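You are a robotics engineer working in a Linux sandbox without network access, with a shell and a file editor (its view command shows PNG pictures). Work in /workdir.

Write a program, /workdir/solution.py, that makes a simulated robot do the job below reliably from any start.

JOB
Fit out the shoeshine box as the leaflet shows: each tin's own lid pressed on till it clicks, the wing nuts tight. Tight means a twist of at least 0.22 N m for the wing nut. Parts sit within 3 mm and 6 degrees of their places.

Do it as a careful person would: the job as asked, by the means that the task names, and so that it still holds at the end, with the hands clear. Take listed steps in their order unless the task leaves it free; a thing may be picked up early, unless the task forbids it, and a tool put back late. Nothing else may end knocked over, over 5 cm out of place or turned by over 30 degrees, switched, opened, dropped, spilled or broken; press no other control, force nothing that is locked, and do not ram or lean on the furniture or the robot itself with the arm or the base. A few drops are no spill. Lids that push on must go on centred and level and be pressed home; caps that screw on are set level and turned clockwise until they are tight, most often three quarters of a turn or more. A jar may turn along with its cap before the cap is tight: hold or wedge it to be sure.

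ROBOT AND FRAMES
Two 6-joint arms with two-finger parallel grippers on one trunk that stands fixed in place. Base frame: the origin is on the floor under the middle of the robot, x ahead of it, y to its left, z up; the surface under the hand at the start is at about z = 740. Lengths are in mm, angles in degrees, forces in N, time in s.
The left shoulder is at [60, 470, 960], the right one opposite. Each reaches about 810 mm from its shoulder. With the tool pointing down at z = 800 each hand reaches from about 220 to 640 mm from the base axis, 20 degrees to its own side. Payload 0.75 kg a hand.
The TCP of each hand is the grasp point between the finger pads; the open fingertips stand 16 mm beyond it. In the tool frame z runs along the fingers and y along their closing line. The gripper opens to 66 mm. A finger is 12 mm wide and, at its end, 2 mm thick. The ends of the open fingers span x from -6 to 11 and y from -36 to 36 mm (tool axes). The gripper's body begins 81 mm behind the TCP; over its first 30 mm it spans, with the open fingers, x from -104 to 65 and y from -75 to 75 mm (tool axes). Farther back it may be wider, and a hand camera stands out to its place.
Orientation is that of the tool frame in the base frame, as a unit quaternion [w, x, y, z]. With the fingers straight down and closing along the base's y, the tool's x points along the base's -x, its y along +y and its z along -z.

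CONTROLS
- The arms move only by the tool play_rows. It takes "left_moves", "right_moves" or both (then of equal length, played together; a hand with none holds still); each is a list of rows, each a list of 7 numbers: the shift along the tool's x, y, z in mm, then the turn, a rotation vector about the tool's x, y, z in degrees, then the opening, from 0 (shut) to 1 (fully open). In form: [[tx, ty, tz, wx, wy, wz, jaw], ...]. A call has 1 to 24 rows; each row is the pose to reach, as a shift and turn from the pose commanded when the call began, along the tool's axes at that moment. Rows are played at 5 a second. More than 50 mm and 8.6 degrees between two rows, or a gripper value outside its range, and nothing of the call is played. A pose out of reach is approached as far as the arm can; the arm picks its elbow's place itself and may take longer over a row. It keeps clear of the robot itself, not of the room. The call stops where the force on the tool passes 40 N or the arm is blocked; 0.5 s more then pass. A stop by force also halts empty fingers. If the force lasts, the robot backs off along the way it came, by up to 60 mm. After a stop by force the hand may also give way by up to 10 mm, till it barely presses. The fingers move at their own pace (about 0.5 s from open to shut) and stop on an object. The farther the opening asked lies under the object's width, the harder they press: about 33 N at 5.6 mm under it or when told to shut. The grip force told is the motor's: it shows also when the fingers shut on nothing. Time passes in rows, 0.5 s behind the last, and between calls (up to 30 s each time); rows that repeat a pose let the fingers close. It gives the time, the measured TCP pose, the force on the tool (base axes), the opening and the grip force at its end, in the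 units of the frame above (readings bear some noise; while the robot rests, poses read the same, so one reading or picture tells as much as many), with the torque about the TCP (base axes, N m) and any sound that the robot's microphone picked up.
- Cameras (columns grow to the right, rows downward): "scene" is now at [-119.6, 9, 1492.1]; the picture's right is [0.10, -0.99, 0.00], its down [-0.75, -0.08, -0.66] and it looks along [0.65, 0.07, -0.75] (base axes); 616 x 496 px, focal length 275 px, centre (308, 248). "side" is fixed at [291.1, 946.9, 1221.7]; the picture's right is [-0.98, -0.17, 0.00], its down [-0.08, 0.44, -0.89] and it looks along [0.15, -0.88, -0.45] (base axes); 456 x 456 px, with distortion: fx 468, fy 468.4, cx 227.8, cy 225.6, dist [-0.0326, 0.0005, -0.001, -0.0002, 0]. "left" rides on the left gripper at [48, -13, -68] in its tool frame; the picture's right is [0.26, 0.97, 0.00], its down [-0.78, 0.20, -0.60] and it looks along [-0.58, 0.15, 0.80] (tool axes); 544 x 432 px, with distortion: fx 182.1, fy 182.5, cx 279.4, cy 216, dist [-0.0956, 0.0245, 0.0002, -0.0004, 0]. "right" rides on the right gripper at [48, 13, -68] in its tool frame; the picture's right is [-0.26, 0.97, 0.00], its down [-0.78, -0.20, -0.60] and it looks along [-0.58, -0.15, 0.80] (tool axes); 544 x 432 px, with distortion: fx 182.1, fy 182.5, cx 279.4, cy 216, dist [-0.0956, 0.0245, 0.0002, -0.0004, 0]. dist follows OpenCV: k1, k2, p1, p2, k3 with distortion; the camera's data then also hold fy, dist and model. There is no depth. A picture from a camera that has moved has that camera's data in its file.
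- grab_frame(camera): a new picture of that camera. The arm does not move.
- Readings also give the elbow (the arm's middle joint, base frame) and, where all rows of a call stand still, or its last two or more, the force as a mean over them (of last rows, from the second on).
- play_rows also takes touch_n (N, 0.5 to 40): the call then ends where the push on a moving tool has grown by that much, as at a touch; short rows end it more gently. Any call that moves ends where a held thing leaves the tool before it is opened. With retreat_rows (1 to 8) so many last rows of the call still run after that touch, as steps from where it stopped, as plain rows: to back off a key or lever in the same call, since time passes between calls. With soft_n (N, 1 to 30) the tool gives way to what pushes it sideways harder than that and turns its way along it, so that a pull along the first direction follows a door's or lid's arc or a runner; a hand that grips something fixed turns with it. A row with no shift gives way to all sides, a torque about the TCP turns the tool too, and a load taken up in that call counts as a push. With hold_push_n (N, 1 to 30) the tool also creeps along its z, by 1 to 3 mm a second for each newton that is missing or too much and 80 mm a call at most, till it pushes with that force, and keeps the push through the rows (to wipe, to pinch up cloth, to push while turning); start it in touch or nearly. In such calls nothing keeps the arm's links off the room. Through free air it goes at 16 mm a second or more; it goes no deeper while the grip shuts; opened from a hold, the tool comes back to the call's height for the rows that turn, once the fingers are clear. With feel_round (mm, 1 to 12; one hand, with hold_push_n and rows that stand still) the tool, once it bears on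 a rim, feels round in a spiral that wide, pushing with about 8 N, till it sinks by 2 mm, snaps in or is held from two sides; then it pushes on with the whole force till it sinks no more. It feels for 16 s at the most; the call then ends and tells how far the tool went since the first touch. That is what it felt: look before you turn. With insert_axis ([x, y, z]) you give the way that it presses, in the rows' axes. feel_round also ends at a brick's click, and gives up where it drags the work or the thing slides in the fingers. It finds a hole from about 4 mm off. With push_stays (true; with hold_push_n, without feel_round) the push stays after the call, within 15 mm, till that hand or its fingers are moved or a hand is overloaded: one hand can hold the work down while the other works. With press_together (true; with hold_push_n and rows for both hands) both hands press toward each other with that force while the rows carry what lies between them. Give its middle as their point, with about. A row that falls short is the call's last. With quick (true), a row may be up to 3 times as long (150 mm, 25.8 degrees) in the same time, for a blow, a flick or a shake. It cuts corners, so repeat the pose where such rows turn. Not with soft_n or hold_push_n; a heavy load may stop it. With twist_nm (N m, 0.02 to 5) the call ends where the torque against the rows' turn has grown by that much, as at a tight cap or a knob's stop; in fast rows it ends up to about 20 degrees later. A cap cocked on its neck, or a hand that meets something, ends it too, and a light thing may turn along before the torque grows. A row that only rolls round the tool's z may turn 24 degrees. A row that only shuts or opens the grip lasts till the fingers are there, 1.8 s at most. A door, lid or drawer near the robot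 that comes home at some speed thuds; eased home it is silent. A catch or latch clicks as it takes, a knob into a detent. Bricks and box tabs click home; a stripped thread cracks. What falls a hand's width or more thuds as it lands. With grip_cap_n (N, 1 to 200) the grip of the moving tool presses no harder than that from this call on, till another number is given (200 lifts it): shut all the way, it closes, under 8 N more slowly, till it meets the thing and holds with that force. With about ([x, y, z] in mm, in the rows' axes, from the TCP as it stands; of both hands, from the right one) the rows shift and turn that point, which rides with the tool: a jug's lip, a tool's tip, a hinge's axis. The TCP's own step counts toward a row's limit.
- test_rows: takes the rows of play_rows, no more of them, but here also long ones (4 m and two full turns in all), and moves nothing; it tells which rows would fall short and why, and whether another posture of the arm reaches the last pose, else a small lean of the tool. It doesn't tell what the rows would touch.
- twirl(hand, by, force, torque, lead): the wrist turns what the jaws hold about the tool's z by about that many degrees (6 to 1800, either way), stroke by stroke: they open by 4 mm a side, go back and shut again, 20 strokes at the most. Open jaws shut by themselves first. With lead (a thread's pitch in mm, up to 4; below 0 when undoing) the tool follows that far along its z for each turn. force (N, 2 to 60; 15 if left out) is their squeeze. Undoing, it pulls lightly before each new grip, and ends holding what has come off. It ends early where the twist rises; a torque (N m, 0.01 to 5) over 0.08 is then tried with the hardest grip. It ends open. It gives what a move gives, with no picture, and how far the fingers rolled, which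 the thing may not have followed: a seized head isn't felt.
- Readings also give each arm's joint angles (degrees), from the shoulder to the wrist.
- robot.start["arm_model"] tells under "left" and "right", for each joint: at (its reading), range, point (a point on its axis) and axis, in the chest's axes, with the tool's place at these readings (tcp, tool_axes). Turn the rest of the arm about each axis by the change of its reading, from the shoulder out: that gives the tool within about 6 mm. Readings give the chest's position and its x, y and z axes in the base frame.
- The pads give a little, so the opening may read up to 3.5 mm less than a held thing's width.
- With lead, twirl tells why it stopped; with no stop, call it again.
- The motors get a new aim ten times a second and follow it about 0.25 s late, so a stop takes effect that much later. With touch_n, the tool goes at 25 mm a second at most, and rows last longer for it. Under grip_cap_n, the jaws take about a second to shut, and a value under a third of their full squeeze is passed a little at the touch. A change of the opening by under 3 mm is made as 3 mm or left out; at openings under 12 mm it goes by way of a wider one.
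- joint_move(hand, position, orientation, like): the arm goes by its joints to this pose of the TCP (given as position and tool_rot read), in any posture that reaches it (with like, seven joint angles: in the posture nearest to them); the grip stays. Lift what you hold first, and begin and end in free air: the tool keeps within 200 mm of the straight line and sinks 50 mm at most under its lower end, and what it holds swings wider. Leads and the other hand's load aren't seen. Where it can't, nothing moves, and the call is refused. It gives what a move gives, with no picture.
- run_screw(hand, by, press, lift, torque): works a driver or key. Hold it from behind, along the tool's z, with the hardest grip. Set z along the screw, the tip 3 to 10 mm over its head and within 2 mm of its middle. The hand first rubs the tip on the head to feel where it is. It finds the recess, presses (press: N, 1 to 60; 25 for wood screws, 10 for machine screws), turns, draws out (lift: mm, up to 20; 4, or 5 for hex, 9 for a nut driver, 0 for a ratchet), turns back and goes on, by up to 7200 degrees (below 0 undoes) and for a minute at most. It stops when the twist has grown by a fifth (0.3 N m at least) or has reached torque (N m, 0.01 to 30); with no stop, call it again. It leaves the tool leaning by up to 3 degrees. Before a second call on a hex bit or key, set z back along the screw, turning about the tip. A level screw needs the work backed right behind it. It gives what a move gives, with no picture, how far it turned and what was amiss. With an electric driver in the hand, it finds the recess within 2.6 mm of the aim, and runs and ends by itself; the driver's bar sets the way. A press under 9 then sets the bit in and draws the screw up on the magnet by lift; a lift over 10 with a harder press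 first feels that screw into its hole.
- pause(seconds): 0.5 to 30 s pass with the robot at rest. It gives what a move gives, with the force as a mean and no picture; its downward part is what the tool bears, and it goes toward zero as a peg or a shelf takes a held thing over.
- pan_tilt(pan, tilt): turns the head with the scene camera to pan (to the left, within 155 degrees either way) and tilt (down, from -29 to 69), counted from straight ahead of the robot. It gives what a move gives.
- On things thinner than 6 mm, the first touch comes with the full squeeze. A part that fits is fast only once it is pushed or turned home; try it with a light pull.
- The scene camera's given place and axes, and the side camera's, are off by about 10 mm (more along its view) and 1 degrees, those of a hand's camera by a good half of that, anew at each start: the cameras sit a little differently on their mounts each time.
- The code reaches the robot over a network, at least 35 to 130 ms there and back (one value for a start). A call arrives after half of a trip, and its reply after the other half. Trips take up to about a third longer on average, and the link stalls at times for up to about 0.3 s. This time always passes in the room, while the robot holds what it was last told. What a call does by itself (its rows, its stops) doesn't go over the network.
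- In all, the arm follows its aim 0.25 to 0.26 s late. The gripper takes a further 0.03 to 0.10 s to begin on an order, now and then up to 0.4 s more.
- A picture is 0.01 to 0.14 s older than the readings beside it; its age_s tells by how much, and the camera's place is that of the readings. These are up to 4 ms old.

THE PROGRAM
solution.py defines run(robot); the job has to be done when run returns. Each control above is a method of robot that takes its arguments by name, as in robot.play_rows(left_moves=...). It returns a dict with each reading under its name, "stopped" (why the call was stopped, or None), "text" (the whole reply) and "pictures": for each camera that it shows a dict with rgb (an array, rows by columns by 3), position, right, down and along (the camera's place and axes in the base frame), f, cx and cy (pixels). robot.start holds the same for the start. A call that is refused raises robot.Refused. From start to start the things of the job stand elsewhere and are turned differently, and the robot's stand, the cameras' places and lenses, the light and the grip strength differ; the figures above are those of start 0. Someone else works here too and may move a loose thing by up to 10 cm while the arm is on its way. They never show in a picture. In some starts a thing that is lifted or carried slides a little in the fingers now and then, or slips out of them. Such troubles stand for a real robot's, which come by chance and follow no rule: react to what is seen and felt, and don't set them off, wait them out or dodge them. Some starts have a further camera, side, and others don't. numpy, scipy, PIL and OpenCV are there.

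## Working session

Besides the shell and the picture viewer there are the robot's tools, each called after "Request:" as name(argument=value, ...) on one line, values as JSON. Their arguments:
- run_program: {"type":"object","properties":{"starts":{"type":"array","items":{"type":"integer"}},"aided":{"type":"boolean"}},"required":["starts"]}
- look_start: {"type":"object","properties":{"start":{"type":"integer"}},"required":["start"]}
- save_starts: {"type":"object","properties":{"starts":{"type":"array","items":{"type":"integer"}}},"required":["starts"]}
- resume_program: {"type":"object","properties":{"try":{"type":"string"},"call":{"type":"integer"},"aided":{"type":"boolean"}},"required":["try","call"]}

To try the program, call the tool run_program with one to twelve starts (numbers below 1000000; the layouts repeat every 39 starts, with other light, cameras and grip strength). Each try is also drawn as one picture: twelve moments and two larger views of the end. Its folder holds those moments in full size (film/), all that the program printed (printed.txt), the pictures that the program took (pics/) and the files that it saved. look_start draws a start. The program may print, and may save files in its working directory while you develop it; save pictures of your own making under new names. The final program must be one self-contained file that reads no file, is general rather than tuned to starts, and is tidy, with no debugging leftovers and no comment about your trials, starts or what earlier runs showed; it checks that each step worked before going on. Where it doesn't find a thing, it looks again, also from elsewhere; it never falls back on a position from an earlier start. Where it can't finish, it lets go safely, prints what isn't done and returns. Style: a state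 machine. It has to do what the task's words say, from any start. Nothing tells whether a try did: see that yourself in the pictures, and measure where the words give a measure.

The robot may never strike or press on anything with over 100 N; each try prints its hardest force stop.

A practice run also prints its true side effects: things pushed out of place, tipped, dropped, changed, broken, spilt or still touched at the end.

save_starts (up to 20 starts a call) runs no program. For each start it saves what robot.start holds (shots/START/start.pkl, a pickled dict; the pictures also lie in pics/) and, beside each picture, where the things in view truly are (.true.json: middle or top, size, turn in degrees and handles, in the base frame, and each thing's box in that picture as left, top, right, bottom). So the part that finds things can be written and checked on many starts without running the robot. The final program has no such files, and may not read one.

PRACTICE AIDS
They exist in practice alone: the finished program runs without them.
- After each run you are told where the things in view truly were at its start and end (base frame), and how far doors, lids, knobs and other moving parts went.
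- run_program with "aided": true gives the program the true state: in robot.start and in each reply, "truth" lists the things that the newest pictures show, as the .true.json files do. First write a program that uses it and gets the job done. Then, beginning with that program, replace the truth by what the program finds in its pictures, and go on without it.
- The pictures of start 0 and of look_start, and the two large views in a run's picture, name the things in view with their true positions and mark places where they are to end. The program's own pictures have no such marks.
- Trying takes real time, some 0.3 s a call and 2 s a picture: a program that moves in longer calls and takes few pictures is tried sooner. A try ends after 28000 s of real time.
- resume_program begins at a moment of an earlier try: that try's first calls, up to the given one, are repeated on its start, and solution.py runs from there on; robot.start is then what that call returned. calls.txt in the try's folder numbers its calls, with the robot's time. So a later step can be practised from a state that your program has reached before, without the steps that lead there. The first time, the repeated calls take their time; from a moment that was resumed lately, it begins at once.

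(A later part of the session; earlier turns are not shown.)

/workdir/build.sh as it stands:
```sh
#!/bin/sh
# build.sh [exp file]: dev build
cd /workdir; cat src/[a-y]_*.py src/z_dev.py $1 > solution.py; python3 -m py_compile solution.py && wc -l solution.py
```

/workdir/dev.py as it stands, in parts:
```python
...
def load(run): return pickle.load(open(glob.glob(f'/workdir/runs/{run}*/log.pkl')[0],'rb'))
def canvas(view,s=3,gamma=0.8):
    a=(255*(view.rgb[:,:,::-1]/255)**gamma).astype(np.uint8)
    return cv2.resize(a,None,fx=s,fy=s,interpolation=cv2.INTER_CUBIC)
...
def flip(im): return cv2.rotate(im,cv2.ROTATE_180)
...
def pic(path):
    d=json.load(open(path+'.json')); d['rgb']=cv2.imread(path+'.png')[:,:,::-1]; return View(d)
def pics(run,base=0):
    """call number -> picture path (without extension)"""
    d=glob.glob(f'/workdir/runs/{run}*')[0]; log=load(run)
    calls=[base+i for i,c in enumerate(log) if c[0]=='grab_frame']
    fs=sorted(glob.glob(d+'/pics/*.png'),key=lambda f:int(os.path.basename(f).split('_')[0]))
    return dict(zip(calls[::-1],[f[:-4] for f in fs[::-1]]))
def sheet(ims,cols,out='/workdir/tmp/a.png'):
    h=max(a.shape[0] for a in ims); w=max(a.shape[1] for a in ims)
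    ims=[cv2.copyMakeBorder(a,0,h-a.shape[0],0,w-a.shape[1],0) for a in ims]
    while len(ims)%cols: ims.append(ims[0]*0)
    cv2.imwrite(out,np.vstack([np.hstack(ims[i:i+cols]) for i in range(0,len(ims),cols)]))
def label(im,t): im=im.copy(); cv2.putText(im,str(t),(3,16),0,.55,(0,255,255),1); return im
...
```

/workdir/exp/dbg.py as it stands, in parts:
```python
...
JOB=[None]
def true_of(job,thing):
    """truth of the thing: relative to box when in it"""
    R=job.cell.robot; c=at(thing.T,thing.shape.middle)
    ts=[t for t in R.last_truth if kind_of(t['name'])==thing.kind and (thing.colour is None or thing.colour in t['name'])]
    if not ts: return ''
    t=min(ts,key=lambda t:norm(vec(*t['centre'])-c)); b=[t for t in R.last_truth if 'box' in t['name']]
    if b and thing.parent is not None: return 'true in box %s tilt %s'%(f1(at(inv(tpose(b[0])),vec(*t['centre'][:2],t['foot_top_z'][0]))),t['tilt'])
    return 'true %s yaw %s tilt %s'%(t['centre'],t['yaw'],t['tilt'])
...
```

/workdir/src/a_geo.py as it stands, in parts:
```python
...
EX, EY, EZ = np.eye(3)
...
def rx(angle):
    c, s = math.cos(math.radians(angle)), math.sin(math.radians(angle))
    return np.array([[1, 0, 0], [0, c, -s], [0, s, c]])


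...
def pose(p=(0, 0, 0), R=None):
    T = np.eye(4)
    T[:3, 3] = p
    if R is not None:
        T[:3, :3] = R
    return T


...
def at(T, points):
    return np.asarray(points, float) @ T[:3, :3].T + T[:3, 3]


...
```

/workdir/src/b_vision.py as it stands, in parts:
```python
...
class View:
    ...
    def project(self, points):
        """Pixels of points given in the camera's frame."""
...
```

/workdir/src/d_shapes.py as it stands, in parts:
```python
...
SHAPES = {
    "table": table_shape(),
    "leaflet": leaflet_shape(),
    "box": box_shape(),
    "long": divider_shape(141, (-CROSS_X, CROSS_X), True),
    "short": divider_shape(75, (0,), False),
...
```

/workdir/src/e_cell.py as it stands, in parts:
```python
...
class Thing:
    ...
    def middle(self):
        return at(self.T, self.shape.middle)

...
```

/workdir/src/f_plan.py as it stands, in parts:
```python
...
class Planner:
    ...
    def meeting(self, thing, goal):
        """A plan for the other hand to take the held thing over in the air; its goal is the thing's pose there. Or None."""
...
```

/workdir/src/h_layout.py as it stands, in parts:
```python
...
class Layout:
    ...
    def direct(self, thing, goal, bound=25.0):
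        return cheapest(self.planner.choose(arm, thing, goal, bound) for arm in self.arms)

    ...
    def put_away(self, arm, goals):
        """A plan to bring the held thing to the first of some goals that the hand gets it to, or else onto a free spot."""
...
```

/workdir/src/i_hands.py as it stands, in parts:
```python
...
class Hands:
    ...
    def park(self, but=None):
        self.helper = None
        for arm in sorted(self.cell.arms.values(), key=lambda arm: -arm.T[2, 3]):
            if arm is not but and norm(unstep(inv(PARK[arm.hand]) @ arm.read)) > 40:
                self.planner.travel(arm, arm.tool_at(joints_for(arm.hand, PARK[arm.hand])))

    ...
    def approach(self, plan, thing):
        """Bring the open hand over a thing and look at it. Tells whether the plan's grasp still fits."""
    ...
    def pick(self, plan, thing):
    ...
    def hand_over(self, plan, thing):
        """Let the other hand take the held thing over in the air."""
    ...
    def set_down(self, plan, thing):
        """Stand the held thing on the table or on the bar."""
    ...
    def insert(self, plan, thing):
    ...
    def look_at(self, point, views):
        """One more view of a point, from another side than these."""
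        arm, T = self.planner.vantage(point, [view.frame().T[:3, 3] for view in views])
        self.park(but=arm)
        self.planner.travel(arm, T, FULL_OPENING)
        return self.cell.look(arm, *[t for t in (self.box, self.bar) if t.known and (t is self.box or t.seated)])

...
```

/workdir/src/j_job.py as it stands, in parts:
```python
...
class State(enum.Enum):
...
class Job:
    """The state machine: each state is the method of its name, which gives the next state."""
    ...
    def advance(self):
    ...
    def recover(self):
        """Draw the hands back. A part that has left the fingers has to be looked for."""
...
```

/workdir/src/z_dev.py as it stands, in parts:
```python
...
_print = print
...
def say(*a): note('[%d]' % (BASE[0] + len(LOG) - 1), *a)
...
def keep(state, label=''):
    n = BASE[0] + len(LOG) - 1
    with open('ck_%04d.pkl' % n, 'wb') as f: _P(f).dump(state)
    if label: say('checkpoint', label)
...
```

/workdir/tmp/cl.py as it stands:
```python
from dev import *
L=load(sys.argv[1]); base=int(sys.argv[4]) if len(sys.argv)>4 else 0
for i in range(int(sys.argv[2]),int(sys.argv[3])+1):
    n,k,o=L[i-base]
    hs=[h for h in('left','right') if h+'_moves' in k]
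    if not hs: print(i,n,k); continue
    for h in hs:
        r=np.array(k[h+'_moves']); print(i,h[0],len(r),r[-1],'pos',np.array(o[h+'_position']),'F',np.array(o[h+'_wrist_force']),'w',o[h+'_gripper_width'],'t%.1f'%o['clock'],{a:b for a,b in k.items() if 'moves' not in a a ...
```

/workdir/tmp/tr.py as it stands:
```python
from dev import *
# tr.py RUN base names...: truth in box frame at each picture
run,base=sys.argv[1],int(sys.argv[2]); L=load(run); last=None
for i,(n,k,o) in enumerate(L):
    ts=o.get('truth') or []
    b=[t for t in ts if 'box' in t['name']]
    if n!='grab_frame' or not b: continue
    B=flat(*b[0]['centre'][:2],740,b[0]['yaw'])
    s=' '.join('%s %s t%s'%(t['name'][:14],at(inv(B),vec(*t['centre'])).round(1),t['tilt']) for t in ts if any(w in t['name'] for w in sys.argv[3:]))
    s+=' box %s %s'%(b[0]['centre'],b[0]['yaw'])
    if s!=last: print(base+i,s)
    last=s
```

```bash
cd /workdir; grep -n "==\|>>>\|locate\|!!\|verify\|look" runs/045_start194/trace.txt | sed -n '/black tin/,/brown tin/p' | cut -c1-190 | head -50; ./py tmp/tr.py 045_start194 0 "small black" | cut -c1-60 | head -20
```

```text
13:== [49-49] t96 cpu1 PLAN -> APPROACH black tin at (491.5 181.9 740.0) -> (530.0 285.0 740.0) left cost 0.0 lean 0 drop 0
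14:[51]   look l box 0.93/89 bar - tin 0.64/89 d (-0.4 0.3 -0.0 0.0 0.0 0.0)  w66.0
15:== [49-51] t102 cpu0 APPROACH -> PICK 
16:[53]   look l tin 0.74/91 d (0.2 0.0 -0.0 0.0 0.0 0.0)  w66.0
17:[58]   look l tin 0.75/83 d (0.0 -0.4 -0.1 -0.1 0.2 0.0)  w51.0
18:== [51-58] t108 cpu0 PICK -> SET_DOWN 
19:[60]   look l box 0.96/7 tin 0.77/83 d (-0.0 0.0 0.0 0.1 0.1 -0.0)  w51.0
20:[62]   look l tin 0.74/83 d (-0.0 0.0 -0.0 0.0 0.1 -0.0)  w51.0
21:[67]   look l tin 0.72/87 d (0.2 0.3 -0.0 0.0 0.0 0.0)  w66.0
22:== [58-67] t117 cpu0 SET_DOWN -> LOOK_OVER (531.4 283.1 740.0) true [531.0, 280.0, 751.0] yaw 26.0 tilt 0
23:== [67-69] t121 cpu0 LOOK_OVER -> PLAN 
24:== [69-69] t121 cpu1 PLAN -> MOVE_BOX (524.8 11.2) 12 -> (450.0 30.0) -80 pull 17
25:[74]   look l box 0.77/603 d (0.1 -0.2 -0.0 0.0 0.0 -0.0)  w29.9
26:[78]   look h box 0.80/70 d (8.7 -0.6 -0.6 0.1 -1.3 -1.8)  
27:[79]   look l box 0.79/598 d (3.2 -0.4 -2.1 0.1 -0.6 0.0)  w5.3
28:[84]   look r box 0.83/71 d (-0.3 -0.0 0.0 0.0 -0.0 -0.1)  w29.9
29:[94]   look l box 0.80/460 d (-0.2 -1.0 -0.0 0.0 -0.0 -0.3)  w30.1
30:[96]   look r box 0.85/522 d (0.0 0.6 -0.0 0.0 -0.0 0.0)  w30.1
31:== [69-96] t165 cpu1 MOVE_BOX -> LOOK_OVER (450.5 29.9) -80.4 true [450.0, 28.0, 815.0] yaw -81.0 tilt 0
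32:== [96-99] t173 cpu0 LOOK_OVER -> PLAN 
33:== [99-99] t173 cpu1 PLAN -> PLAN 
34:== [99-99] t173 cpu0 PLAN -> APPROACH long divider at (460.4 -273.0 746.0) -> box right cost 5.4 lean 30 drop 0
35:[101]   look r box 0.92/29 bar - long 0.76/69 d (-0.1 -0.1 0.0 0.0 -0.0 0.0)  w18.0
36:== [99-101] t179 cpu0 APPROACH -> PICK 
37:[103]   look r long 0.86/65 d (-0.1 0.0 0.0 -0.2 -0.0 -0.0)  w18.0
38:[107]   look r long 0.88/33 d (-0.2 -0.4 0.0 -0.2 0.1 -0.8)  w2.9
39:== [101-107] t184 cpu0 PICK -> INSERT 
40:[110]   look r box 0.84/392 long 0.91/33 d (-0.0 0.0 -0.0 0.1 -0.0 -0.1) seat (0.2 1.6 56.4) tilt 0.3 w2.9
41:[112]   look r box 0.84/368 long 0.92/33 d (0.0 0.0 -0.0 0.0 -0.1 -0.0) seat (0.0 -1.2 45.8) tilt 0.1 w2.9
42:[114]   look r box 0.84/347 long 0.88/33 d (-0.0 0.0 -0.0 -0.0 0.0 -0.0) seat (0.1 -0.4 44.0) tilt 0.3 w2.9
43:[118]   look r box 0.83/333 long 0.88/34 d (-0.0 0.0 0.0 0.0 -0.1 -0.0) seat (0.1 1.0 35.1) tilt 0.2 w2.9
44:[119]   look l box 0.80/400 long 0.74/126 d (-0.4 -0.1 0.2 -0.0 -0.2 0.1) seat (0.4 1.1 35.3) tilt 0.1 w66.0
45:[121]   look r box 0.84/332 long 0.93/34 d (0.1 0.1 0.0 0.0 -0.0 -0.1) seat (0.4 -0.6 34.3) tilt 0.4 w2.9
46:[122]   look l box 0.82/383 long 0.75/126 d (0.1 -0.0 -0.0 0.1 0.1 0.2) seat (0.2 -0.4 34.3) tilt 0.5 w66.0
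47:[125]   look r box 0.84/299 long 0.90/34 d (0.1 0.1 -0.0 0.0 -0.0 0.0) seat (0.5 -0.2 22.8) tilt 0.1 w2.9
48:[126]   look l box 0.81/392 long 0.80/118 d (-0.6 0.0 0.7 -0.0 0.0 0.1) seat (0.6 -0.2 23.4) tilt 0.2 w66.0
49:[128]   look r box 0.80/228 long 0.90/33 d (0.1 0.0 -0.0 -0.0 -0.0 -0.1) seat (0.8 -0.1 0.8) tilt 0.3 w2.9
50:[129]   look l box 0.81/403 long 0.83/103 d (0.4 0.1 -0.1 -0.1 0.2 0.1) seat (0.3 -0.1 0.7) tilt 0.3 w66.0
51:== [107-134] t228 cpu2 INSERT -> VERIFY 
52:[135]   look r box 0.82/379 d (-0.3 0.0 -0.0 -0.0 -0.0 -0.0)  w17.8
53:[135]   verify long 1.04 1.04 d (-0.3 0.4 0.0 0.1 0.0 -0.1)
54:== [134-135] t228 cpu0 VERIFY -> CHECK (0.5 0.0 0.1) true in box (0.2 1.0 12.0) tilt 0
55:== [135-135] t228 cpu0 CHECK -> LOOK_OVER 
56:== [135-138] t236 cpu0 LOOK_OVER -> PLAN 
57:== [138-138] t236 cpu0 PLAN -> APPROACH short divider at (460.8 -315.0 746.0) -> box right cost 5.2 lean 35 drop 0
58:[140]   look r bar - short 0.91/63 d (-0.1 0.0 0.0 0.1 -0.0 -0.2)  w17.8
59:== [138-140] t240 cpu0 APPROACH -> PICK 
60:[142]   look r short 0.92/59 d (-0.0 0.0 0.0 0.0 -0.0 -0.0)  w17.8
61:[146]   look r short 0.91/46 d (-0.1 -1.1 0.2 -0.6 0.1 -0.3)  w3.1
62:== [140-146] t245 cpu0 PICK -> INSERT 
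3 small black po [  3.3 174.1  11. ] t0 box [524.0, 9.0, 815
58 small black po [  2.3 174.3  38. ] t0 box [524.0, 9.0, 81
60 small black po [ 64.  267.5  40. ] t0 box [524.0, 9.0, 81
62 small black po [ 60.3 264.2  18. ] t0 box [524.0, 9.0, 81
67 small black po [ 63.2 263.6  11. ] t0 box [524.0, 9.0, 81
78 small black po [162.5 270.9  11. ] t0 box [418.0, -15.0, 
79 small black po [163.5 270.7  11. ] t0 box [417.0, -15.0, 
82 small black po [165.6 271.4  11. ] t0 box [415.0, -16.0, 
84 small black po [166.6 271.2  11. ] t0 box [414.0, -16.0, 
94 small black po [-236.2  119.4   11. ] t0 box [450.0, 28.0
128 small black po [-236.1  120.4   11. ] t0 box [449.0, 28.
169 small black po [-236.2  119.4   11. ] t0 box [450.0, 28.
172 small black po [-235.2  119.3   11. ] t0 box [450.0, 29.
237 small black po [-272.3  153.5   11. ] t0 box [450.0, 29.
240 small black po [-282.9  163.3   11. ] t0 box [450.0, 29.
247 small black po [-283.3  161.3   11. ] t0 box [450.0, 29.
260 small black po [-284.4  160.5   37. ] t0 box [450.0, 29.
265 small black po [ 68.6  49.9 270. ] t75 box [450.0, 29.0,
271 small black po [ 68.6  49.9 271. ] t75 box [450.0, 29.0,
278 small black po [ 67.8  51.  271. ] t75 box [450.0, 29.0,
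```

```bash
cd /workdir && cat src/d_skins.py | sed -n '1,130p'; sed -n '1,95p' src/g_find.py
```

```text
# ---------------------------------------------------------------- finding things by their colours

# Each paint beside the table's: log lightness, red over green, green over blue; then the spread of each.
PAINTS = {
    "table": (0.0, 0.0, 0.0, 0.16, 0.022, 0.026),
    "glare": (0.45, 0.02, 0.0, 0.22, 0.04, 0.04),
    "wear": (0.03, 0.12, 0.11, 0.13, 0.08, 0.08),
    "teak": (-0.43, 0.38, 0.34, 0.28, 0.055, 0.1),
    "cedar": (-0.02, 0.34, 0.31, 0.13, 0.04, 0.06),
    "pine": (0.08, 0.19, 0.29, 0.27, 0.05, 0.08),
    "ply": (-0.15, 0.22, 0.29, 0.24, 0.035, 0.055),
    "black": (-0.85, 0.04, 0.03, 0.22, 0.03, 0.035),
    "lacquer": (-0.6, 0.04, 0.02, 0.22, 0.025, 0.03),
    "brown": (-0.58, 0.3, 0.17, 0.18, 0.08, 0.08),
    "tan": (-0.23, 0.36, 0.26, 0.2, 0.1, 0.11),
    "cream": (0.38, 0.045, 0.24, 0.13, 0.035, 0.055),
    "ivory": (0.4, 0.04, 0.11, 0.14, 0.028, 0.055),
    "white": (0.36, 0.04, 0.03, 0.15, 0.025, 0.04),
    "steel": (-0.3, 0.07, 0.09, 0.25, 0.05, 0.08),
    "blue": (-0.22, -0.33, -0.46, 0.22, 0.14, 0.12),
    "red": (-0.42, 1.0, 0.07, 0.25, 0.24, 0.05),
    "beech": (-0.29, 0.18, 0.22, 0.22, 0.045, 0.07),
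    "bristle": (-0.48, 0.145, 0.1, 0.17, 0.04, 0.04),
    "brass": (-0.45, 0.15, 0.42, 0.4, 0.06, 0.2),
}
ANY_COLOUR = 10.0
PLAIN_PAINTS = {"box": "teak", "bar": "cedar", "rack": "ply", "rest": "pine", "long": "pine", "short": "pine",
                "nut": "brass", "leaflet": "white"}
BACKDROPS = {DECK_SHAPE: "teak", **{SHAPES[kind]: paint for kind, paint in PLAIN_PAINTS.items()}}

# How things lie (tilt, spin) when they have fallen over on level ground.
UPRIGHT, TIPPED = (0, 0), (25, 90)
RESTS = {"long": [(90, 90)], "short": [(90, 90)], "tin": [(180, 0), (90, 0)], "lid": [(180, 0)], "bottle": [(90, 0)],
         "dauber": [(85.5, 0), (180, 0)], "bar": [(90, 90)], "nut": [(98.5, 73.6), (98.5, 106.4)], "pad": [(180, 0), (90, 90)]}


def likeness(colours, paint):
    """How densely the colours of a paint (or of one paint for each spot) lie at these colours."""
    mean, spread = np.split(np.asarray(paint, np.float32), 2, axis=-1)
    return 1 / (1 + (((colours - mean) / spread) ** 2).sum(-1) / 6) ** 4 / spread.prod(-1)


def bareness(colours):
    return likeness(colours, PAINTS["table"]) + 0.12 * likeness(colours, PAINTS["wear"])


def resting(kind, tilt, spin):
    """The pose on the ground of a thing that is spun about its own axis and then tipped over."""
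    R, shape = ry(tilt) @ rz(spin), SHAPES[kind]
    return pose(-np.r_[(R @ shape.middle)[:2], (shape.points @ R[2]).min()], R) if tilt else np.eye(4)


class Skin:
    """Painted spots on a thing as it rests, and spots round it where the table should show."""

    def __init__(self, kind, rest, bands, top=(), count=80, halo=7.0):
        """bands gives the paints up to each height, top those of the top face out to each radius."""
        self.rest = resting(kind, *rest)
        shape, random = SHAPES[kind], np.random.default_rng(1)
        hulls = [ConvexHull(solid) for solid in shape.solids]
        faces = np.vstack([hull.points[hull.simplices] for hull in hulls])
        normals = np.vstack([hull.equations[:, :3] for hull in hulls])
        areas = np.linalg.norm(np.cross(faces[:, 1] - faces[:, 0], faces[:, 2] - faces[:, 0]), axis=1)
        areas *= np.maximum(0, 1 + 1.5 * normals @ self.rest[2, :3])
        drawn = random.choice(len(faces), 3 * count, p=areas / areas.sum())
        points, normals = np.einsum("nk,nkd->nd", random.dirichlet([1.3] * 3, len(drawn)), faces[drawn]), normals[drawn]
        paints = [next(paint for radius, paint in top if norm(p[:2]) < radius) if top and n[2] > 0.9
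                  else next(paint for height, paint in bands if p[2] < height) for p, n in zip(points, normals)]
        kept = [k for k, p in enumerate(points + 0.5 * normals) if paints[k] and shape.distance(p[None], 1) > 0.2][:count]
        self.paints = np.array([PAINTS[paints[k]] for k in kept], np.float32)
        self.points, self.normals = at(self.rest, points[kept]), normals[kept] @ self.rest[:3, :3].T

        body = at(self.rest, shape.points)
        hull = ConvexHull(body[:, :2])
        sides = body[hull.simplices, :2]
        lengths = np.linalg.norm(sides[:, 0] - sides[:, 1], axis=1)
        drawn = random.choice(len(sides), 48, p=lengths / lengths.sum())
        outward, behind = hull.equations[drawn, :2], np.arange(len(drawn)) % 2
        rim = np.einsum("nk,nkd->nd", random.dirichlet([1, 1], len(drawn)), sides[drawn]) + halo * outward
        self.halo = np.column_stack([rim, behind * body[:, 2].max()])
        self.halo_normals = np.column_stack([outward * (1 - 2 * behind[:, None]), 0 * behind])
        self.extent = float(np.linalg.norm(body[:, :2], axis=1).max())
        self.width = 2 * float(-hull.equations[:, 2].max())
        self.glossy = kind in ("tin", "lid", "nut")
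        self.turns = 40 if kind == "leaflet" else 360 if rest[0] % 180 else 180 * (kind not in ROUND_KINDS)


class Sight:
    """A view made ready for a search: its colours beside the table's, and how far it sees past known things."""

    def __init__(self, view, screens):
        self.view, self.eye = view, view.frame().T
        self.rays = view.rays(np.stack(np.meshgrid(np.arange(0, view.width, 3), np.arange(0, view.height, 3)), -1))
        self.depth = np.full(self.rays.shape[:2], np.inf, np.float32)
        self.backdrop = np.full(self.depth.shape + (6,), 9.0, np.float32)
        for screen in screens:
            self.cover(*screen)
        sinking = self.rays @ self.eye[2, :3]
        reach = (self.eye[2, 3] - TABLE_Z) / np.maximum(-sinking, 1e-3)
        spots = at(self.eye, self.rays * reach[..., None])
        bare = (reach < self.depth) & (abs(spots[..., 0] - 510) < 190) & (abs(spots[..., 1]) < 570)
        self.usable = bare.sum() > 100
        self.colours = np.log(view.tone + 0.04) @ np.array([[1 / 3, 1, 0], [1 / 3, -1, 1], [1 / 3, 0, -1]], np.float32)
        samples = self.colours[::3, ::3][bare | ~self.usable]
        table = np.diag(np.percentile(samples, (55, 25, 25), axis=0))
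        for _ in range(6):
            table = np.average(samples, 0, likeness(samples - table, PAINTS["table"]))
        self.colours -= table.astype(np.float32)
        self.burnt = np.where(view.tone[..., 1] > 0.95, 5 * ANY_COLOUR, 0)
        backdrop = cv2.resize(self.backdrop, (view.width, view.height), interpolation=cv2.INTER_NEAREST)
        self.bare = np.minimum(bareness(self.colours) + likeness(self.colours, backdrop), np.where(self.burnt, ANY_COLOUR, np.inf))

    def cover(self, shape, T, margin):
        """Put in a known shape at the pose T (camera's frame)."""
        middle, back = at(T, shape.middle), inv(T)
        across = np.linalg.norm(np.cross(self.rays, middle), axis=2) / np.linalg.norm(self.rays, axis=2)
        near = across < shape.radius + 3 * margin
        if near.any():
            found = np.full(self.depth.shape, np.inf)
            found[near] = shape.depths(back[:3, 3], self.rays[near] @ back[:3, :3].T, margin + 1.5)
            self.backdrop[found < self.depth] = PAINTS.get(BACKDROPS.get(shape), 9.0)
            self.depth = np.minimum(self.depth, found)

    def locate(self, points):
        """The pixels (rows, columns) of points in the camera's frame, and which of them can be seen."""
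        pixels = self.view.project(points)
        seen = (points[..., 2] > 12) & self.view.inside(pixels)
        u, v = np.moveaxis(np.where(seen[..., None], pixels + 0.5, 0).astype(np.int32), -1, 0)


# ---------------------------------------------------------------- keeping track of the things

SURVEY = (((300, 330, 990), -10, -20, -50), ((310, 420, 1000), -5, 5, 0), ((500, 480, 1000), 0, 20, -30),
          ((470, 370, 1000), -10, 30, 0), ((420, 170, 1000), -40, 25, 35), ((330, 90, 960), -55, 12, -15))
LANDMARKS = ("box", "bar", "leaflet")
RACK_SLOTS = [flat(0, y, 6) for y in (42, 0, -42)]
LEAST_VOTE = {"leaflet": 0.0, "long": 0.0, "short": 0.0, "bottle": 0.1, "tin": 0.08, "lid": 0.08}
LEAST_SCORE = {"nut": 0.61, "lid": 0.58, "tin": 0.58, "bottle": 0.58, "dauber": 0.6, "pad": 0.62}
LEDGES = TABLE_Z + vec(0, DECK_Z, 29, 46)
LYING, WOBBLY, PROPPED = (3, 3, 0.7, 2, 2, 5), (6, 6, 5, 14, 5, 4), (5, 5, 5, 10, 10, 10)


def vantages(arm, variety=0.0):
    """Poses from which a hand sees its half of the table."""
    s = -SIDE[arm.hand]
    return [pose(vec(x, s * y, z) + variety * RANDOM.uniform(-40, 40, 3) * vec(1, 1.5, 0.5),
                 leaning(s * heading + variety * RANDOM.uniform(-20, 20), lean) @ rz(-s * roll))
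            for (x, y, z), heading, lean, roll in SURVEY]


def headroom(thing, T):
    """How high a thing at T is over the table."""
    return at(T, thing.shape.points)[:, 2].min() - TABLE_Z


def nearest_first(views, T):
    return sorted(views, key=lambda view: norm((view.frame().T - T)[:3, 3]))


class Finder:
    """Looks for things by their colours, and makes sure of them by their edges."""

    def __init__(self, cell):
        self.cell, self.table, self.ghosts = cell, cell.add("table", "table"), []

    def room_for(self, thing, near=None):
        """A test of where a thing may stand: on the table, in no other thing, and close to near if given."""
        others = [t for t in self.cell.things if t.known and t not in (thing, self.table) and not t.parent
                  and {t.kind, thing.kind} != {"pad", "rest"}]
        margin = 0.4 * skin_of(thing.kind, thing.colour).width

        def allowed(spots):
            on = at(inv(self.table.T if self.table.known else flat(580, 0, TABLE_Z)), spots)
            free = (abs(on[:, 1]) < TABLE_HALF[1] - 15) & (on[:, 0] > 5 - TABLE_HALF[0]) & (on[:, 0] < 190)
            for other in others:
                on = at(inv(other.T), spots)[:, :2]
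                if other.kind in ROUND_KINDS:
                    free &= np.linalg.norm(on, axis=1) > other.shape.high[0] + margin
                else:
                    free &= ((on < other.shape.low[:2] - margin) | (on > other.shape.high[:2] + margin)).any(1)
            for ghost in self.ghosts if thing.kind == "nut" else ():
                free &= np.linalg.norm(spots - ghost, axis=1) > 15
            return free if near is None else free & (np.linalg.norm(spots[:, :2] - near[:2], axis=1) < 170)
        return allowed

    def edge_score(self, thing, T, views, deviations):
        """How well a thing at about T would lie on the edges in some views. Nothing is taken in."""
        thing.put(None, T, *deviations)
        fits = [fit for fit in (self.cell.measure(view, thing, take=False) for view in views) if fit]
        thing.local = None
        amounts = [min(fit.amount, 80) for fit in fits]
        return (sum(fit.score * amount for fit, amount in zip(fits, amounts)) + 0.55 * 20) / (sum(amounts) + 20)

    def candidates(self, thing, sights, near):
        """Poses where a thing may be, with their votes."""
        skin, rack = skin_of(thing.kind, thing.colour), self.cell.first("rack")
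        if thing.kind in DIVIDERS:
            dividers = [t for t in self.cell.things if t.kind in DIVIDERS and t.known]
            slots = [rack.T @ slot for slot in RACK_SLOTS if rack.known]
            slots = [T for T in slots if all(norm((T - t.T)[:3, 3]) > 20 for t in dividers)]
            return [(poll(sights, skin, np.r_[T[:3, 3], yaw_of(T)][None])[0], T) for T in slots]
        found = seek(sights, skin, self.room_for(thing, near), [TABLE_Z + 5 * (thing.kind == "pad")])
        if thing.kind == "pad":
            found += seek(sights, skin_of("pad", None, TIPPED), self.room_for(thing, near), count=3)
            found = [(vote, *self.rate(thing, None, T, WOBBLY, [sight.view for sight in sights])) for vote, T in found]
            found = [(vote + min(0, score - 0.95) + min(0, headroom(thing, T) + 3) / 20, T) for vote, score, T in found]
        return [(vote, T @ flat(0, 0, 0, yaw)) for vote, T in found for yaw in (0, 180)[:1 + (thing.kind == "box")]]

    def find(self, things, sights, near=None):
        """Look for things that may be taken for one another, and share the places out among them."""
        views, places, rated = [sight.view for sight in sights], [], {}
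        for looks, thing in {(t.kind, t.colour): t for t in things}.items():
            doubt = self.doubt(thing, len(views) == 1 and thing.kind in LANDMARKS)
            for vote, T in self.candidates(thing, sights, near):
                score = self.edge_score(thing, T, views, doubt)
                if vote > LEAST_VOTE.get(thing.kind, 0.15) and score > LEAST_SCORE.get(thing.kind, 0.52):
                    places += [T] * all(norm((T - place)[:2, 3]) > 30 for place in places)
                    key = looks, int(np.argmin([norm((T - place)[:2, 3]) for place in places]))
                    rated[key] = max(rated.get(key, (0,)), (vote + 2 * score, T, doubt), key=lambda entry: entry[0])
        table = [[rated.get(((t.kind, t.colour), k), (0,)) for k in range(len(places))] for t in things]
        merits = np.array([[max(0, entry[0] - 1.0) for entry in row] for row in table])
        pairs = [pair for pair in zip(*linear_sum_assignment(merits, maximize=True)) if merits[pair]]
        for row, column in pairs:
```

```bash
cd /workdir && grep "==\|>>>\|locate\|!!\|verify\|look" runs/045_start194/trace.txt | awk -F'[][-]' '$2>=232 && $2<=312 || /^>>>/' | cut -c1-190 | head -50; ./py tmp/tr.py 045_start194 0 "small black" | cut -c1-60 | sed -n '20,32p'; sed -n '/^def skin_of/,/^def seek/p' src/d_skins.py; ./py tmp/cl.py 045_start194 258 266 | cut -c1-200
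```

```text
[232]   look r box 0.82/361 d (-0.2 -0.0 -0.0 0.0 -0.0 0.0)  w18.0
[232]   verify short 1.15 1.13 d (-0.4 0.2 0.1 -0.0 0.0 -0.1)
== [232-232] t389 cpu0 CHECK -> LOOK_OVER 
== [232-235] t398 cpu0 LOOK_OVER -> PLAN 
== [235-235] t398 cpu4 PLAN -> APPROACH black tin at (531.0 283.0 740.0) -> box left cost 5.6 lean 15 drop 8
[237]   look l box 0.84/22 tin 0.16/72 d (0.0 0.0 0.0 0.0 -0.0 0.0)  w66.0
== [235-238] t410 cpu0 APPROACH -> PLAN 
== [238-238] t410 cpu4 PLAN -> APPROACH black tin at (558.3 325.1 740.0) -> box left cost 5.6 lean 15 drop 8
[240]   look l box - tin 0.75/85W d (7.7 11.7 -0.0 -0.0 0.0 -0.0)  w66.0
== [238-240] t415 cpu0 APPROACH -> PICK 
[242]   look l tin 0.72/75 d (0.4 0.5 -0.0 -0.0 0.0 0.0)  w66.0
[245]    !! play_rows stopped in row 6 (left hand): the held thing left the tool; the commanded pose is now the measured one ['stopped in row 6 (left hand): the held thing left the tool; the
>>> PICK: a move was cut short: stopped in row 6 (left hand): the held thing left the tool; the commanded pose is now the measured one
== [240-245] t422 cpu0 PICK -> RECOVER 
== [245-245] t422 cpu0 RECOVER -> LOOK_OVER 
== [245-247] t426 cpu0 LOOK_OVER -> PLAN missing ['black tin']
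== [247-247] t426 cpu0 PLAN -> TRACE 
[250]   look l box - d (0.0 0.0 0.0 0.0 0.0 0.0)  w66.0
[250]   locate black tin 2 merit 1.47 (565.2 336.3 750.0) tilt 178 yaw -114 (3, 3, 0.7, 2, 2, 5) cpu 2 true [([565.0, 334.0, 751.0], 0)]
== [247-250] t430 cpu2 TRACE -> LOOK_OVER 
== [250-252] t437 cpu0 LOOK_OVER -> PLAN 
== [252-252] t437 cpu1 PLAN -> APPROACH black tin at (564.9 337.0 759.9) -> None left cost 0.0 lean 180 drop None
[254]   look l box 0.90/10 tin 0.74/55 d (-0.1 -0.2 -0.0 -0.4 0.2 0.0)  w66.0
== [252-254] t443 cpu0 APPROACH -> PICK 
[256]   look l tin 0.62/56 d (-0.0 0.0 -0.0 -0.1 0.2 0.0)  w66.0
[260]   look l tin 0.69/54 d (0.3 1.2 1.3 -0.7 0.7 0.0)  w53.5
== [254-260] t449 cpu0 PICK -> PLAN 
== [260-260] t449 cpu0 PLAN -> HAND_OVER 
[265]   look l tin 0.66/55W d (2.4 -0.5 -1.1 -1.9 -0.6 -0.0)  w53.5
[266]   look r tin 0.52/89 d (0.0 0.0 0.0 0.0 0.0 0.0)  w66.0
[268]   look l tin 0.68/55 d (0.1 -0.1 0.1 -0.5 0.1 0.0)  w53.5
[269]   look r tin 0.59/90W d (-2.6 0.2 -5.6 -0.1 1.3 0.0)  w66.0
[271]   look l tin 0.70/55W d (2.5 -0.3 5.8 -0.3 -1.1 -0.0)  w53.5
[272]   look r tin 0.56/91W d (-1.9 0.4 -4.8 0.5 0.2 0.0)  w66.0
[278]   look r tin 0.54/97 d (0.9 0.7 -0.7 0.8 -0.2 0.2)  w53.5
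== [260-278] t480 cpu3 HAND_OVER -> PLAN 
== [278-278] t480 cpu0 PLAN -> INSERT 
[281]   look r box 0.82/238 tin 0.54/95 d (-0.0 -0.0 -0.0 -0.1 0.0 -0.0) seat (2.2 -0.7 44.4) tilt 0.2 w53.5
[283]   look r box 0.77/192 tin 0.49/91 d (-0.0 -0.0 -0.0 0.0 -0.0 -0.0) seat (0.8 -0.0 18.1) tilt 0.5 w53.5
[285]   look r box 0.76/177 tin 0.55/81 d (-0.3 -0.0 -0.1 -0.1 -0.8 0.0) seat (0.4 0.0 11.5) tilt 1.2 w53.5
== [278-294] t500 cpu1 INSERT -> VERIFY 
[295]   look r box 0.82/298 d (-0.1 -0.1 0.0 0.0 -0.0 0.0)  w63.4
[297]   look r box 0.82/355 d (-0.2 0.1 0.0 0.0 -0.0 0.0)  w63.4
[301]   look l box 0.78/383 d (0.3 0.1 -0.0 -0.0 -0.0 -0.0)  w65.6
[301]   verify tin 0.75 0.83 0.78 0.86 0.83 0.84 d (1.6 0.1 0.1 0.1 -0.1 -0.0)
== [294-301] t514 cpu3 VERIFY -> CHECK (1.6 0.1 0.2) true in box (-92.9 -36.9 5.0) tilt 180
== [301-301] t514 cpu0 CHECK -> LOOK_OVER 
== [301-303] t519 cpu0 LOOK_OVER -> PLAN 
== [303-303] t519 cpu1 PLAN -> APPROACH brown tin at (442.1 352.3 740.0) -> box left cost 0.1 lean 5 drop 0
[305]   look l box - tin 0.79/90 d (0.2 -0.1 -0.0 -0.0 0.0 -0.0)  w65.6
278 small black po [ 67.8  51.  271. ] t75 box [450.0, 29.0,
281 small black po [-91.6 -41.2  60. ] t179 box [450.0, 29.0
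283 small black po [-93.4 -39.9  34. ] t178 box [450.0, 29.0
285 small black po [-94.4 -39.7  28. ] t179 box [450.0, 29.0
295 small black po [-92.9 -36.9  16. ] t180 box [450.0, 29.0
def skin_of(kind, colour=None, rest=UPRIGHT):
    if kind == "tin":
        band, polish, _ = DISC_PAINTS[colour]
        return Skin(kind, rest, ((13, band), (99, "steel")), ((99, polish),))
    if kind == "lid":
        lacquer = DISC_PAINTS[colour][2]
        return Skin(kind, rest, ((99, lacquer if rest[0] > 45 else None),), ((0 if colour == "neutral" else 14, None), (99, lacquer)))
    if kind == "bottle":
        body = "white" if colour == "blue" else "brown"
        return Skin(kind, rest, ((12, body), (45, None), (65, body), (99, colour)))
    if kind == "dauber":
        return Skin(kind, rest, ((68.3, "beech"), (99, "bristle")))
    if kind == "pad":
        return Skin(kind, rest, ((21, "teak"), (99, "black")))
    return Skin(kind, rest, ((999, PLAIN_PAINTS[kind]),), count=160 if kind in ("box", "leaflet") else 80)
258 l 5 [-0.43  0.44 -0.46 -0.01 -0.02 -0.2   0.  ] pos [565.7 335.3 767.3] F [-4.2  0.9  3. ] w 53.5 t447.6   
259 l 6 [  5.07  -2.06 -43.78   1.2    0.88   0.14   0.  ] pos [564.  335.9 793.5] F [ 1.6  0.5 -5.9] w 53.5 t449.4   
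260 grab_frame {'camera': 'left'}
261 l 24 [ 259.12  221.17 -184.36   22.14   71.14   81.99    0.  ] pos [520.4  10.2 991.3] F [ 1.9  0.2 -4.6] w 53.5 t456.7   
262 l 2 [ 16.51 -25.24   7.58   5.96   1.83   7.06   0.  ] pos [ 518.2   -8.4 1019.3] F [ 0.  -0.7 -3.9] w 53.5 t458.0   
263 r 24 [-269.51  376.68   46.25  -48.57   63.66   71.59    1.  ] pos [ 517.8 -144.9 1030. ] F [-7.5 -2.5 -1. ] w 66.0 t463.4   
264 r 2 [ 2.33 13.36 30.97  0.81  5.99  9.58  1.  ] pos [ 526.  -112.8 1022.5] F [-9.1 -3.3  0.1] w 66.0 t464.4   
265 grab_frame {'camera': 'left'}
266 grab_frame {'camera': 'right'}
```

```bash
cd /workdir && cat tmp/ov.py | head -30; CROP=90 ./py tmp/ov.py 045_start194 "[250,254,266,269,281,295,297,301]" 4 2 none 2>&1 | tail -3; grep -n "DISC_PAINTS =" -A3 src/d_skins.py; sed -n '/    def locate/,/^def skin_of/p' src/d_skins.py | head -75
```

```text
from dev import *
# ov.py RUN "calls" cols scale [kinds] : red = prior, green = fit
run=sys.argv[1]; calls=eval(sys.argv[2]); cols=int(sys.argv[3]); s=float(sys.argv[4]); kinds=sys.argv[5].split(',') if len(sys.argv)>5 else None
base,items=pickle.load(open(glob.glob(f'/workdir/runs/{run}*/items.pkl')[0],'rb')); P=pics(run,base); ims=[]
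for c in calls:
    v=pic(P[c]); im=canvas(v,s); box=None
    for it in items:
        if it['call']!=c or kinds is None or it['kind'] not in kinds: continue
        sc=[(SHAPES[k],T,0.3) for k,T in it['others']]+([(fingers_shape(round(max(0,it['arm'][0]))),it['arm'][1],0.7)] if it['arm'] else [])
        if os.environ.get('PRIOR','1')=='1': draw(im,v,SHAPES[it['kind']],it['T0'],sc,(0,0,255))
        if it['T'] is not None: draw(im,v,SHAPES[it['kind']],it['T'],sc,(0,255,0))
        box=v.project(at(it['T0'],SHAPES[it['kind']].middle[None]))[0]
    w=int(os.environ.get('CROP',0))
    if w and box is not None:
        u,vv=(box*s).astype(int); h=int(w*s); im=np.pad(im,((h,h),(h,h),(0,0)))[max(vv,0):max(vv,0)+2*h,max(u,0):max(u,0)+2*h]
    if 'scene' not in P[c]: im=flip(im)
    ims.append(label(im,c))
sheet(ims,cols)
208:DISC_PAINTS = {"black": ("black", "black", "lacquer"), "brown": ("brown", "brown", "tan"), "neutral": ("steel", "cream", "ivory")}
209-
210-
211-@functools.lru_cache(maxsize=None)
    def locate(self, points):
        """The pixels (rows, columns) of points in the camera's frame, and which of them can be seen."""
        pixels = self.view.project(points)
        seen = (points[..., 2] > 12) & self.view.inside(pixels)
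        u, v = np.moveaxis(np.where(seen[..., None], pixels + 0.5, 0).astype(np.int32), -1, 0)
        return (v, u), seen & (points[..., 2] < self.depth[(v + 1) // 3, (u + 1) // 3])

    def agreement(self, skin, places, count=None):
        """For each place (x, y, z, yaw): the votes for a skin there, and the share of it that can be seen."""
        back, angles = inv(self.eye), np.radians(places[:, 3:])
        cos, sin = np.cos(angles), np.sin(angles)

        def turned(v):
            return np.stack([cos * v[:, 0] - sin * v[:, 1], sin * v[:, 0] + cos * v[:, 1], 0 * cos + v[:, 2]], -1)

        toward = self.eye[:3, 3] - places[:, :3]
        toward /= np.linalg.norm(toward, axis=1, keepdims=True)
        facing = np.maximum(np.einsum("hnd,hd->hn", turned(skin.normals[:count]), toward), 0)
        facing /= facing.sum(1, keepdims=True) + 1e-6
        index, seen = self.locate(at(back, places[:, None, :3] + turned(skin.points[:count])))
        paints, bare = skin.paints[:count], self.bare[index]
        like = likeness(self.colours[index], paints) + self.burnt[index] * (paints[:, 0] > 0.3)
        votes = ((like - bare - 0.5 * ANY_COLOUR) / (like + bare + ANY_COLOUR) * facing * seen).sum(1)
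        share = (facing * seen).sum(1)
        if skin.glossy:
            votes = np.maximum(votes, 0.25 * votes)
        if count is None and skin.turns != 40:
            facing = np.einsum("hnd,hd->hn", turned(skin.halo_normals), toward) > -0.05
            index, seen = self.locate(at(back, places[:, None, :3] + turned(skin.halo)))
            covered = ANY_COLOUR / (self.bare[index] + 0.05 * likeness(self.colours[index], PAINTS["glare"]) + ANY_COLOUR)
            votes -= 0.8 * share * (covered * facing * seen).sum(1) / ((facing * seen).sum(1) + 3)
        return votes, share


def poll(sights, skin, places, count=None):
    """The mean vote of several sights for each place; it fades where little of the skin is seen."""
    votes, shares = np.zeros(len(places)), np.full(len(places), 0.4)
    for sight in sights:
        points = at(inv(sight.eye), places[:, :3])
        near = (points[:, 2] > 0) & sight.view.inside(sight.view.project(points), -150)
        vote, share = sight.agreement(skin, places[near], count)
        votes[near] += vote
        shares[near] += share
    return votes / shares


def leading(places, votes, count):
    """The places with the most votes, but only a part of them from any one patch of the table."""
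    places = places[np.argsort(-votes)]
    patches = places[:, :2] // 70 @ (1, 100)
    order = np.argsort(patches, kind="stable")
    rank = np.empty(len(places))
    rank[order] = np.arange(len(places)) - np.searchsorted(patches[order], patches[order])
    return places[rank < count / 15][:count]


def seek(sights, skin, allowed, heights=(TABLE_Z,), count=5):
    """The best few poses for a skin, with their votes, wherever allowed(points) lets it be."""
    pitch = float(np.clip(skin.width / 4, 4.5, 20))
    swing = min(30.0, 1.5 * math.degrees(pitch / skin.extent))
    spots = corners(np.arange(200, 900, pitch), np.arange(-700, 700, pitch), heights)
    spots = spots[allowed(spots)]
    yaws = np.arange(-skin.turns / 2, skin.turns / 2 + 1e-3, swing)
    places = np.column_stack([np.repeat(spots, len(yaws), 0), np.tile(yaws, len(spots))]).astype(np.float32)
    for used, kept in ((4, 8000), (16, 900), (None, 300)):
        if len(places):
            parts = np.array_split(places, 1 + len(places) // 20000)
            places = leading(places, np.hstack([poll(sights, skin, part, used) for part in parts]), kept)
    found = []
    while len(places) and len(found) < count:
        close = np.linalg.norm(places[:, :2] - places[0, :2], axis=1) < 4 * pitch
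        close &= abs(wrap(places[:, 3] - places[0, 3], max(skin.turns, 180))) < 3 * swing
        group, places = places[close][:6], places[~close]
        for scale in (0.5, 0.25, 0.12):
            jitter = RANDOM.normal(size=(60, 4)) * vec(pitch, pitch, 10 * (len(heights) > 1), min(swing, skin.turns)) * scale
```

```bash
cd /workdir && PRIOR=0 CROP=75 ./py - <<'E'
import sys; sys.path.insert(0,'/workdir')
from dev import *
run='045_start194'
base,items=pickle.load(open(glob.glob(f'/workdir/runs/{run}*/items.pkl')[0],'rb')); P=pics(run,base); ims=[]
for c in [250,254,269,281,295,297,301,305]:
    v=pic(P[c]); im=canvas(v,2.5); it=[i for i in items if i['call']==c and i['kind']=='tin'][-1]
    u,w=(v.project(at(it['T0'],SHAPES['tin'].middle[None]))[0]*2.5).astype(int); h=180
    ims.append(label(flip(np.pad(im,((h,h),(h,h),(0,0)))[max(w,0):max(w,0)+2*h,max(u,0):max(u,0)+2*h]),c))
sheet(ims,4)
E
```

```text
(no output)
```

View /workdir/tmp/a.png

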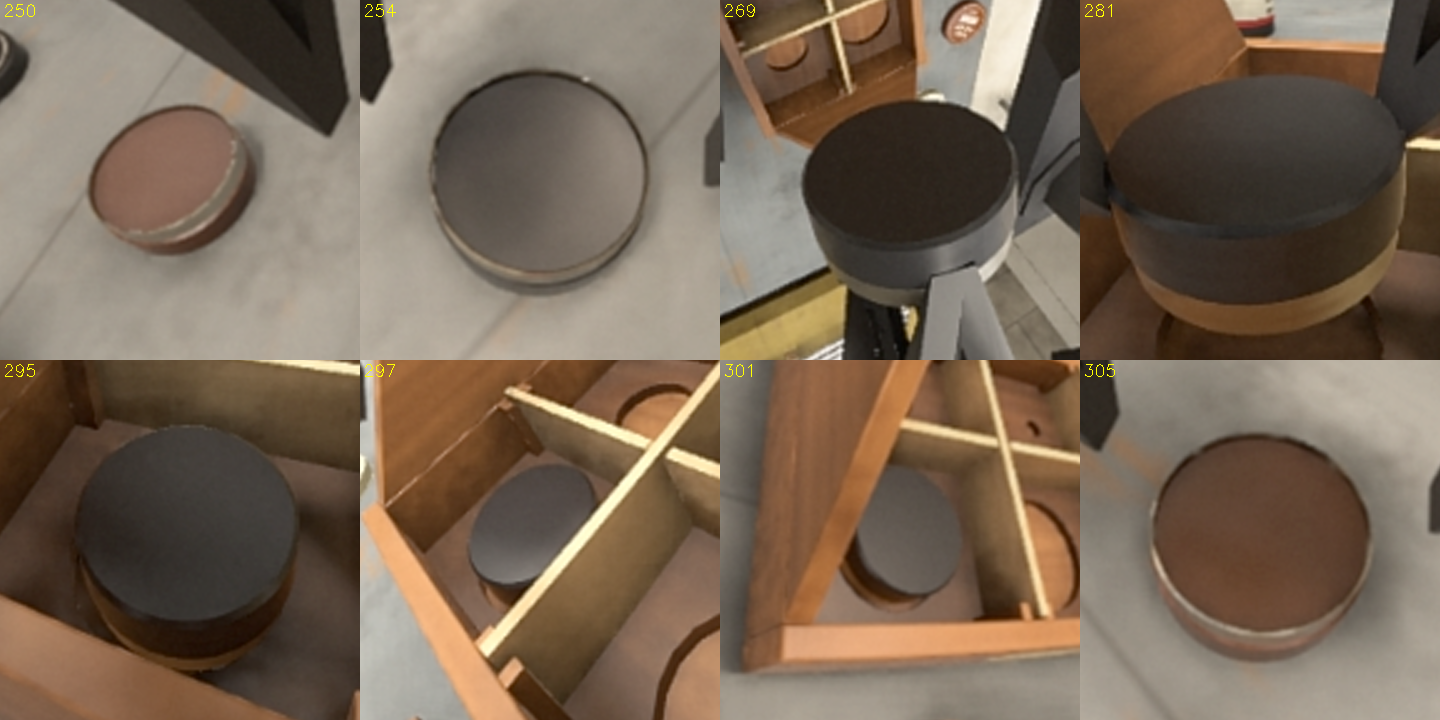

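```bash
cd /workdir; cat > exp/flip.py <<'E'
def main(robot):
    job=Job(robot); JOB[0]=job; job.state=job.advance(); H=job.hands
    for thing in [t for t in job.things if t.kind in ('tin','lid')]:
      try:
        job.thing=thing
        job.leg=job.layout.direct(thing,None)
        if not job.leg or not H.approach(job.leg,thing): _print('skip',thing.name); continue
        H.pick(job.leg,thing)
        arm=thing.parent
        thing.local=thing.local@pose(EZ*thing.shape.high[2],rx(180))
        _m=job.cell.look
        job.cell.look=lambda arm,*ts:(_m(arm,*[t for t in ts if t is not thing])[0],list(ts))
        plan=job.planner.meeting(thing,None); _print(thing.name,'meeting',plan and plan.cost)
        if plan: H.hand_over(plan,thing)
        else: thing.local=thing.local@pose(EZ*thing.shape.high[2],rx(180))
        job.leg=job.layout.put_away(thing.parent,[])
        H.set_down(job.leg,thing)
        del job.cell.look
        views=[]
        for k in range(3): views.append(H.look_at(thing.middle,views)[0])
        if plan: thing.local=thing.local@pose(EZ*thing.shape.high[2],rx(180))
        say('flipped',thing.name,true_of(job,thing),[v.call for v in views]); _print(thing.name,true_of(job,thing))
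        H.park()
      except Trouble as e:
        _print(thing.name,e); job.cell.__dict__.pop('look',None); job.recover(); H.park()
    job.thing=None; job.state=State.LOOK_OVER; keep(job,'flipped')
E
./build.sh "exp/dbg.py exp/flip.py"
```

```text
3401 solution.py
```

Request:
run_program(starts=[195], aided=true)

```text
start 195: the program ran to its end; ended at 454 s after 266 calls; force stops 1, the hardest at 40 N; side effects: none; picture: runs/052_start195/film.png
truly, at the start (base frame, mm): shoeshine box middle [513.0, -46.0, 815.0], turned -88.0 degrees; long divider middle [471.0, -277.0, 764.0], turned 15.0 degrees; short divider middle [482.0, -317.0, 764.0], turned 15.0 degrees; short divider middle [493.0, -358.0, 764.0], turned 15.0 degrees; small black polish tin middle [452.0, 471.0, 751.0], turned -126.0 degrees; small brown polish tin middle [297.0, 474.0, 751.0], turned 114.0 degrees; small neutral polish tin middle [361.0, 353.0, 751.0], turned -101.0 degrees; blue-capped bottle middle [574.0, 324.0, 784.0], turned -12.0 degrees; red-capped bottle middle [484.0, 281.0, 784.0], turned 180.0 degrees; round dauber middle [517.0, -557.0, 782.0], turned 79.0 degrees; round dauber middle [588.0, -537.0, 782.0], turned -123.0 degrees; footrest bar middle [301.0, -47.0, 748.0], turned 93.0 degrees; rubber-topped foot pad middle [395.0, -450.0, 760.0], turned 0.0 degrees; black tin lid middle [508.0, 177.0, 745.0], turned 87.0 degrees; brown tin lid middle [707.0, 186.0, 745.0], turned 31.0 degrees; neutral tin lid middle [410.0, 194.0, 745.0], turned -174.0 degrees
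truly, at the end (base frame, mm): shoeshine box middle [513.0, -46.0, 815.0], turned -88.0 degrees; long divider middle [471.0, -277.0, 764.0], turned 15.0 degrees; short divider middle [482.0, -317.0, 764.0], turned 15.0 degrees; short divider middle [493.0, -358.0, 764.0], turned 15.0 degrees; small black polish tin middle [640.0, -309.0, 751.0], turned -133.0 degrees; small brown polish tin middle [414.0, -565.0, 751.0], turned -162.0 degrees; small neutral polish tin middle [348.0, 353.0, 751.0], turned -100.0 degrees; blue-capped bottle middle [574.0, 324.0, 784.0], turned -12.0 degrees; red-capped bottle middle [484.0, 281.0, 784.0], turned 180.0 degrees; round dauber middle [517.0, -557.0, 782.0], turned 79.0 degrees; round dauber middle [588.0, -537.0, 782.0], turned -123.0 degrees; footrest bar middle [301.0, -47.0, 748.0], turned 93.0 degrees; rubber-topped foot pad middle [395.0, -450.0, 760.0], turned 0.0 degrees; black tin lid middle [294.0, -265.0, 745.0], turned -83.0 degrees; brown tin lid middle [653.0, -430.0, 745.0], turned 110.0 degrees; neutral tin lid middle [355.0, -356.0, 745.0], turned 163.0 degrees
black tin meeting 9.722888376292278
black tin true [640.0, -309.0, 751.0] yaw -133.0 tilt 180
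black lid meeting 9.760941515176631
black lid true [294.0, -265.0, 745.0] yaw -83.0 tilt 180
brown tin meeting 9.373666555246556
brown tin true [414.0, -565.0, 751.0] yaw -162.0 tilt 180
brown lid meeting 8.064563441919852
brown lid true [653.0, -430.0, 745.0] yaw 110.0 tilt 180
neutral tin meeting 9.508379577719232
neutral tin a move was cut short: stopped in row 1 (left hand): the held thing left the tool; the commanded pose is now the measured one
neutral lid meeting 9.741768589918946
neutral lid true [355.0, -356.0, 745.0] yaw 163.0 tilt 180
[266] calls 267 real 411 cpu 49
```

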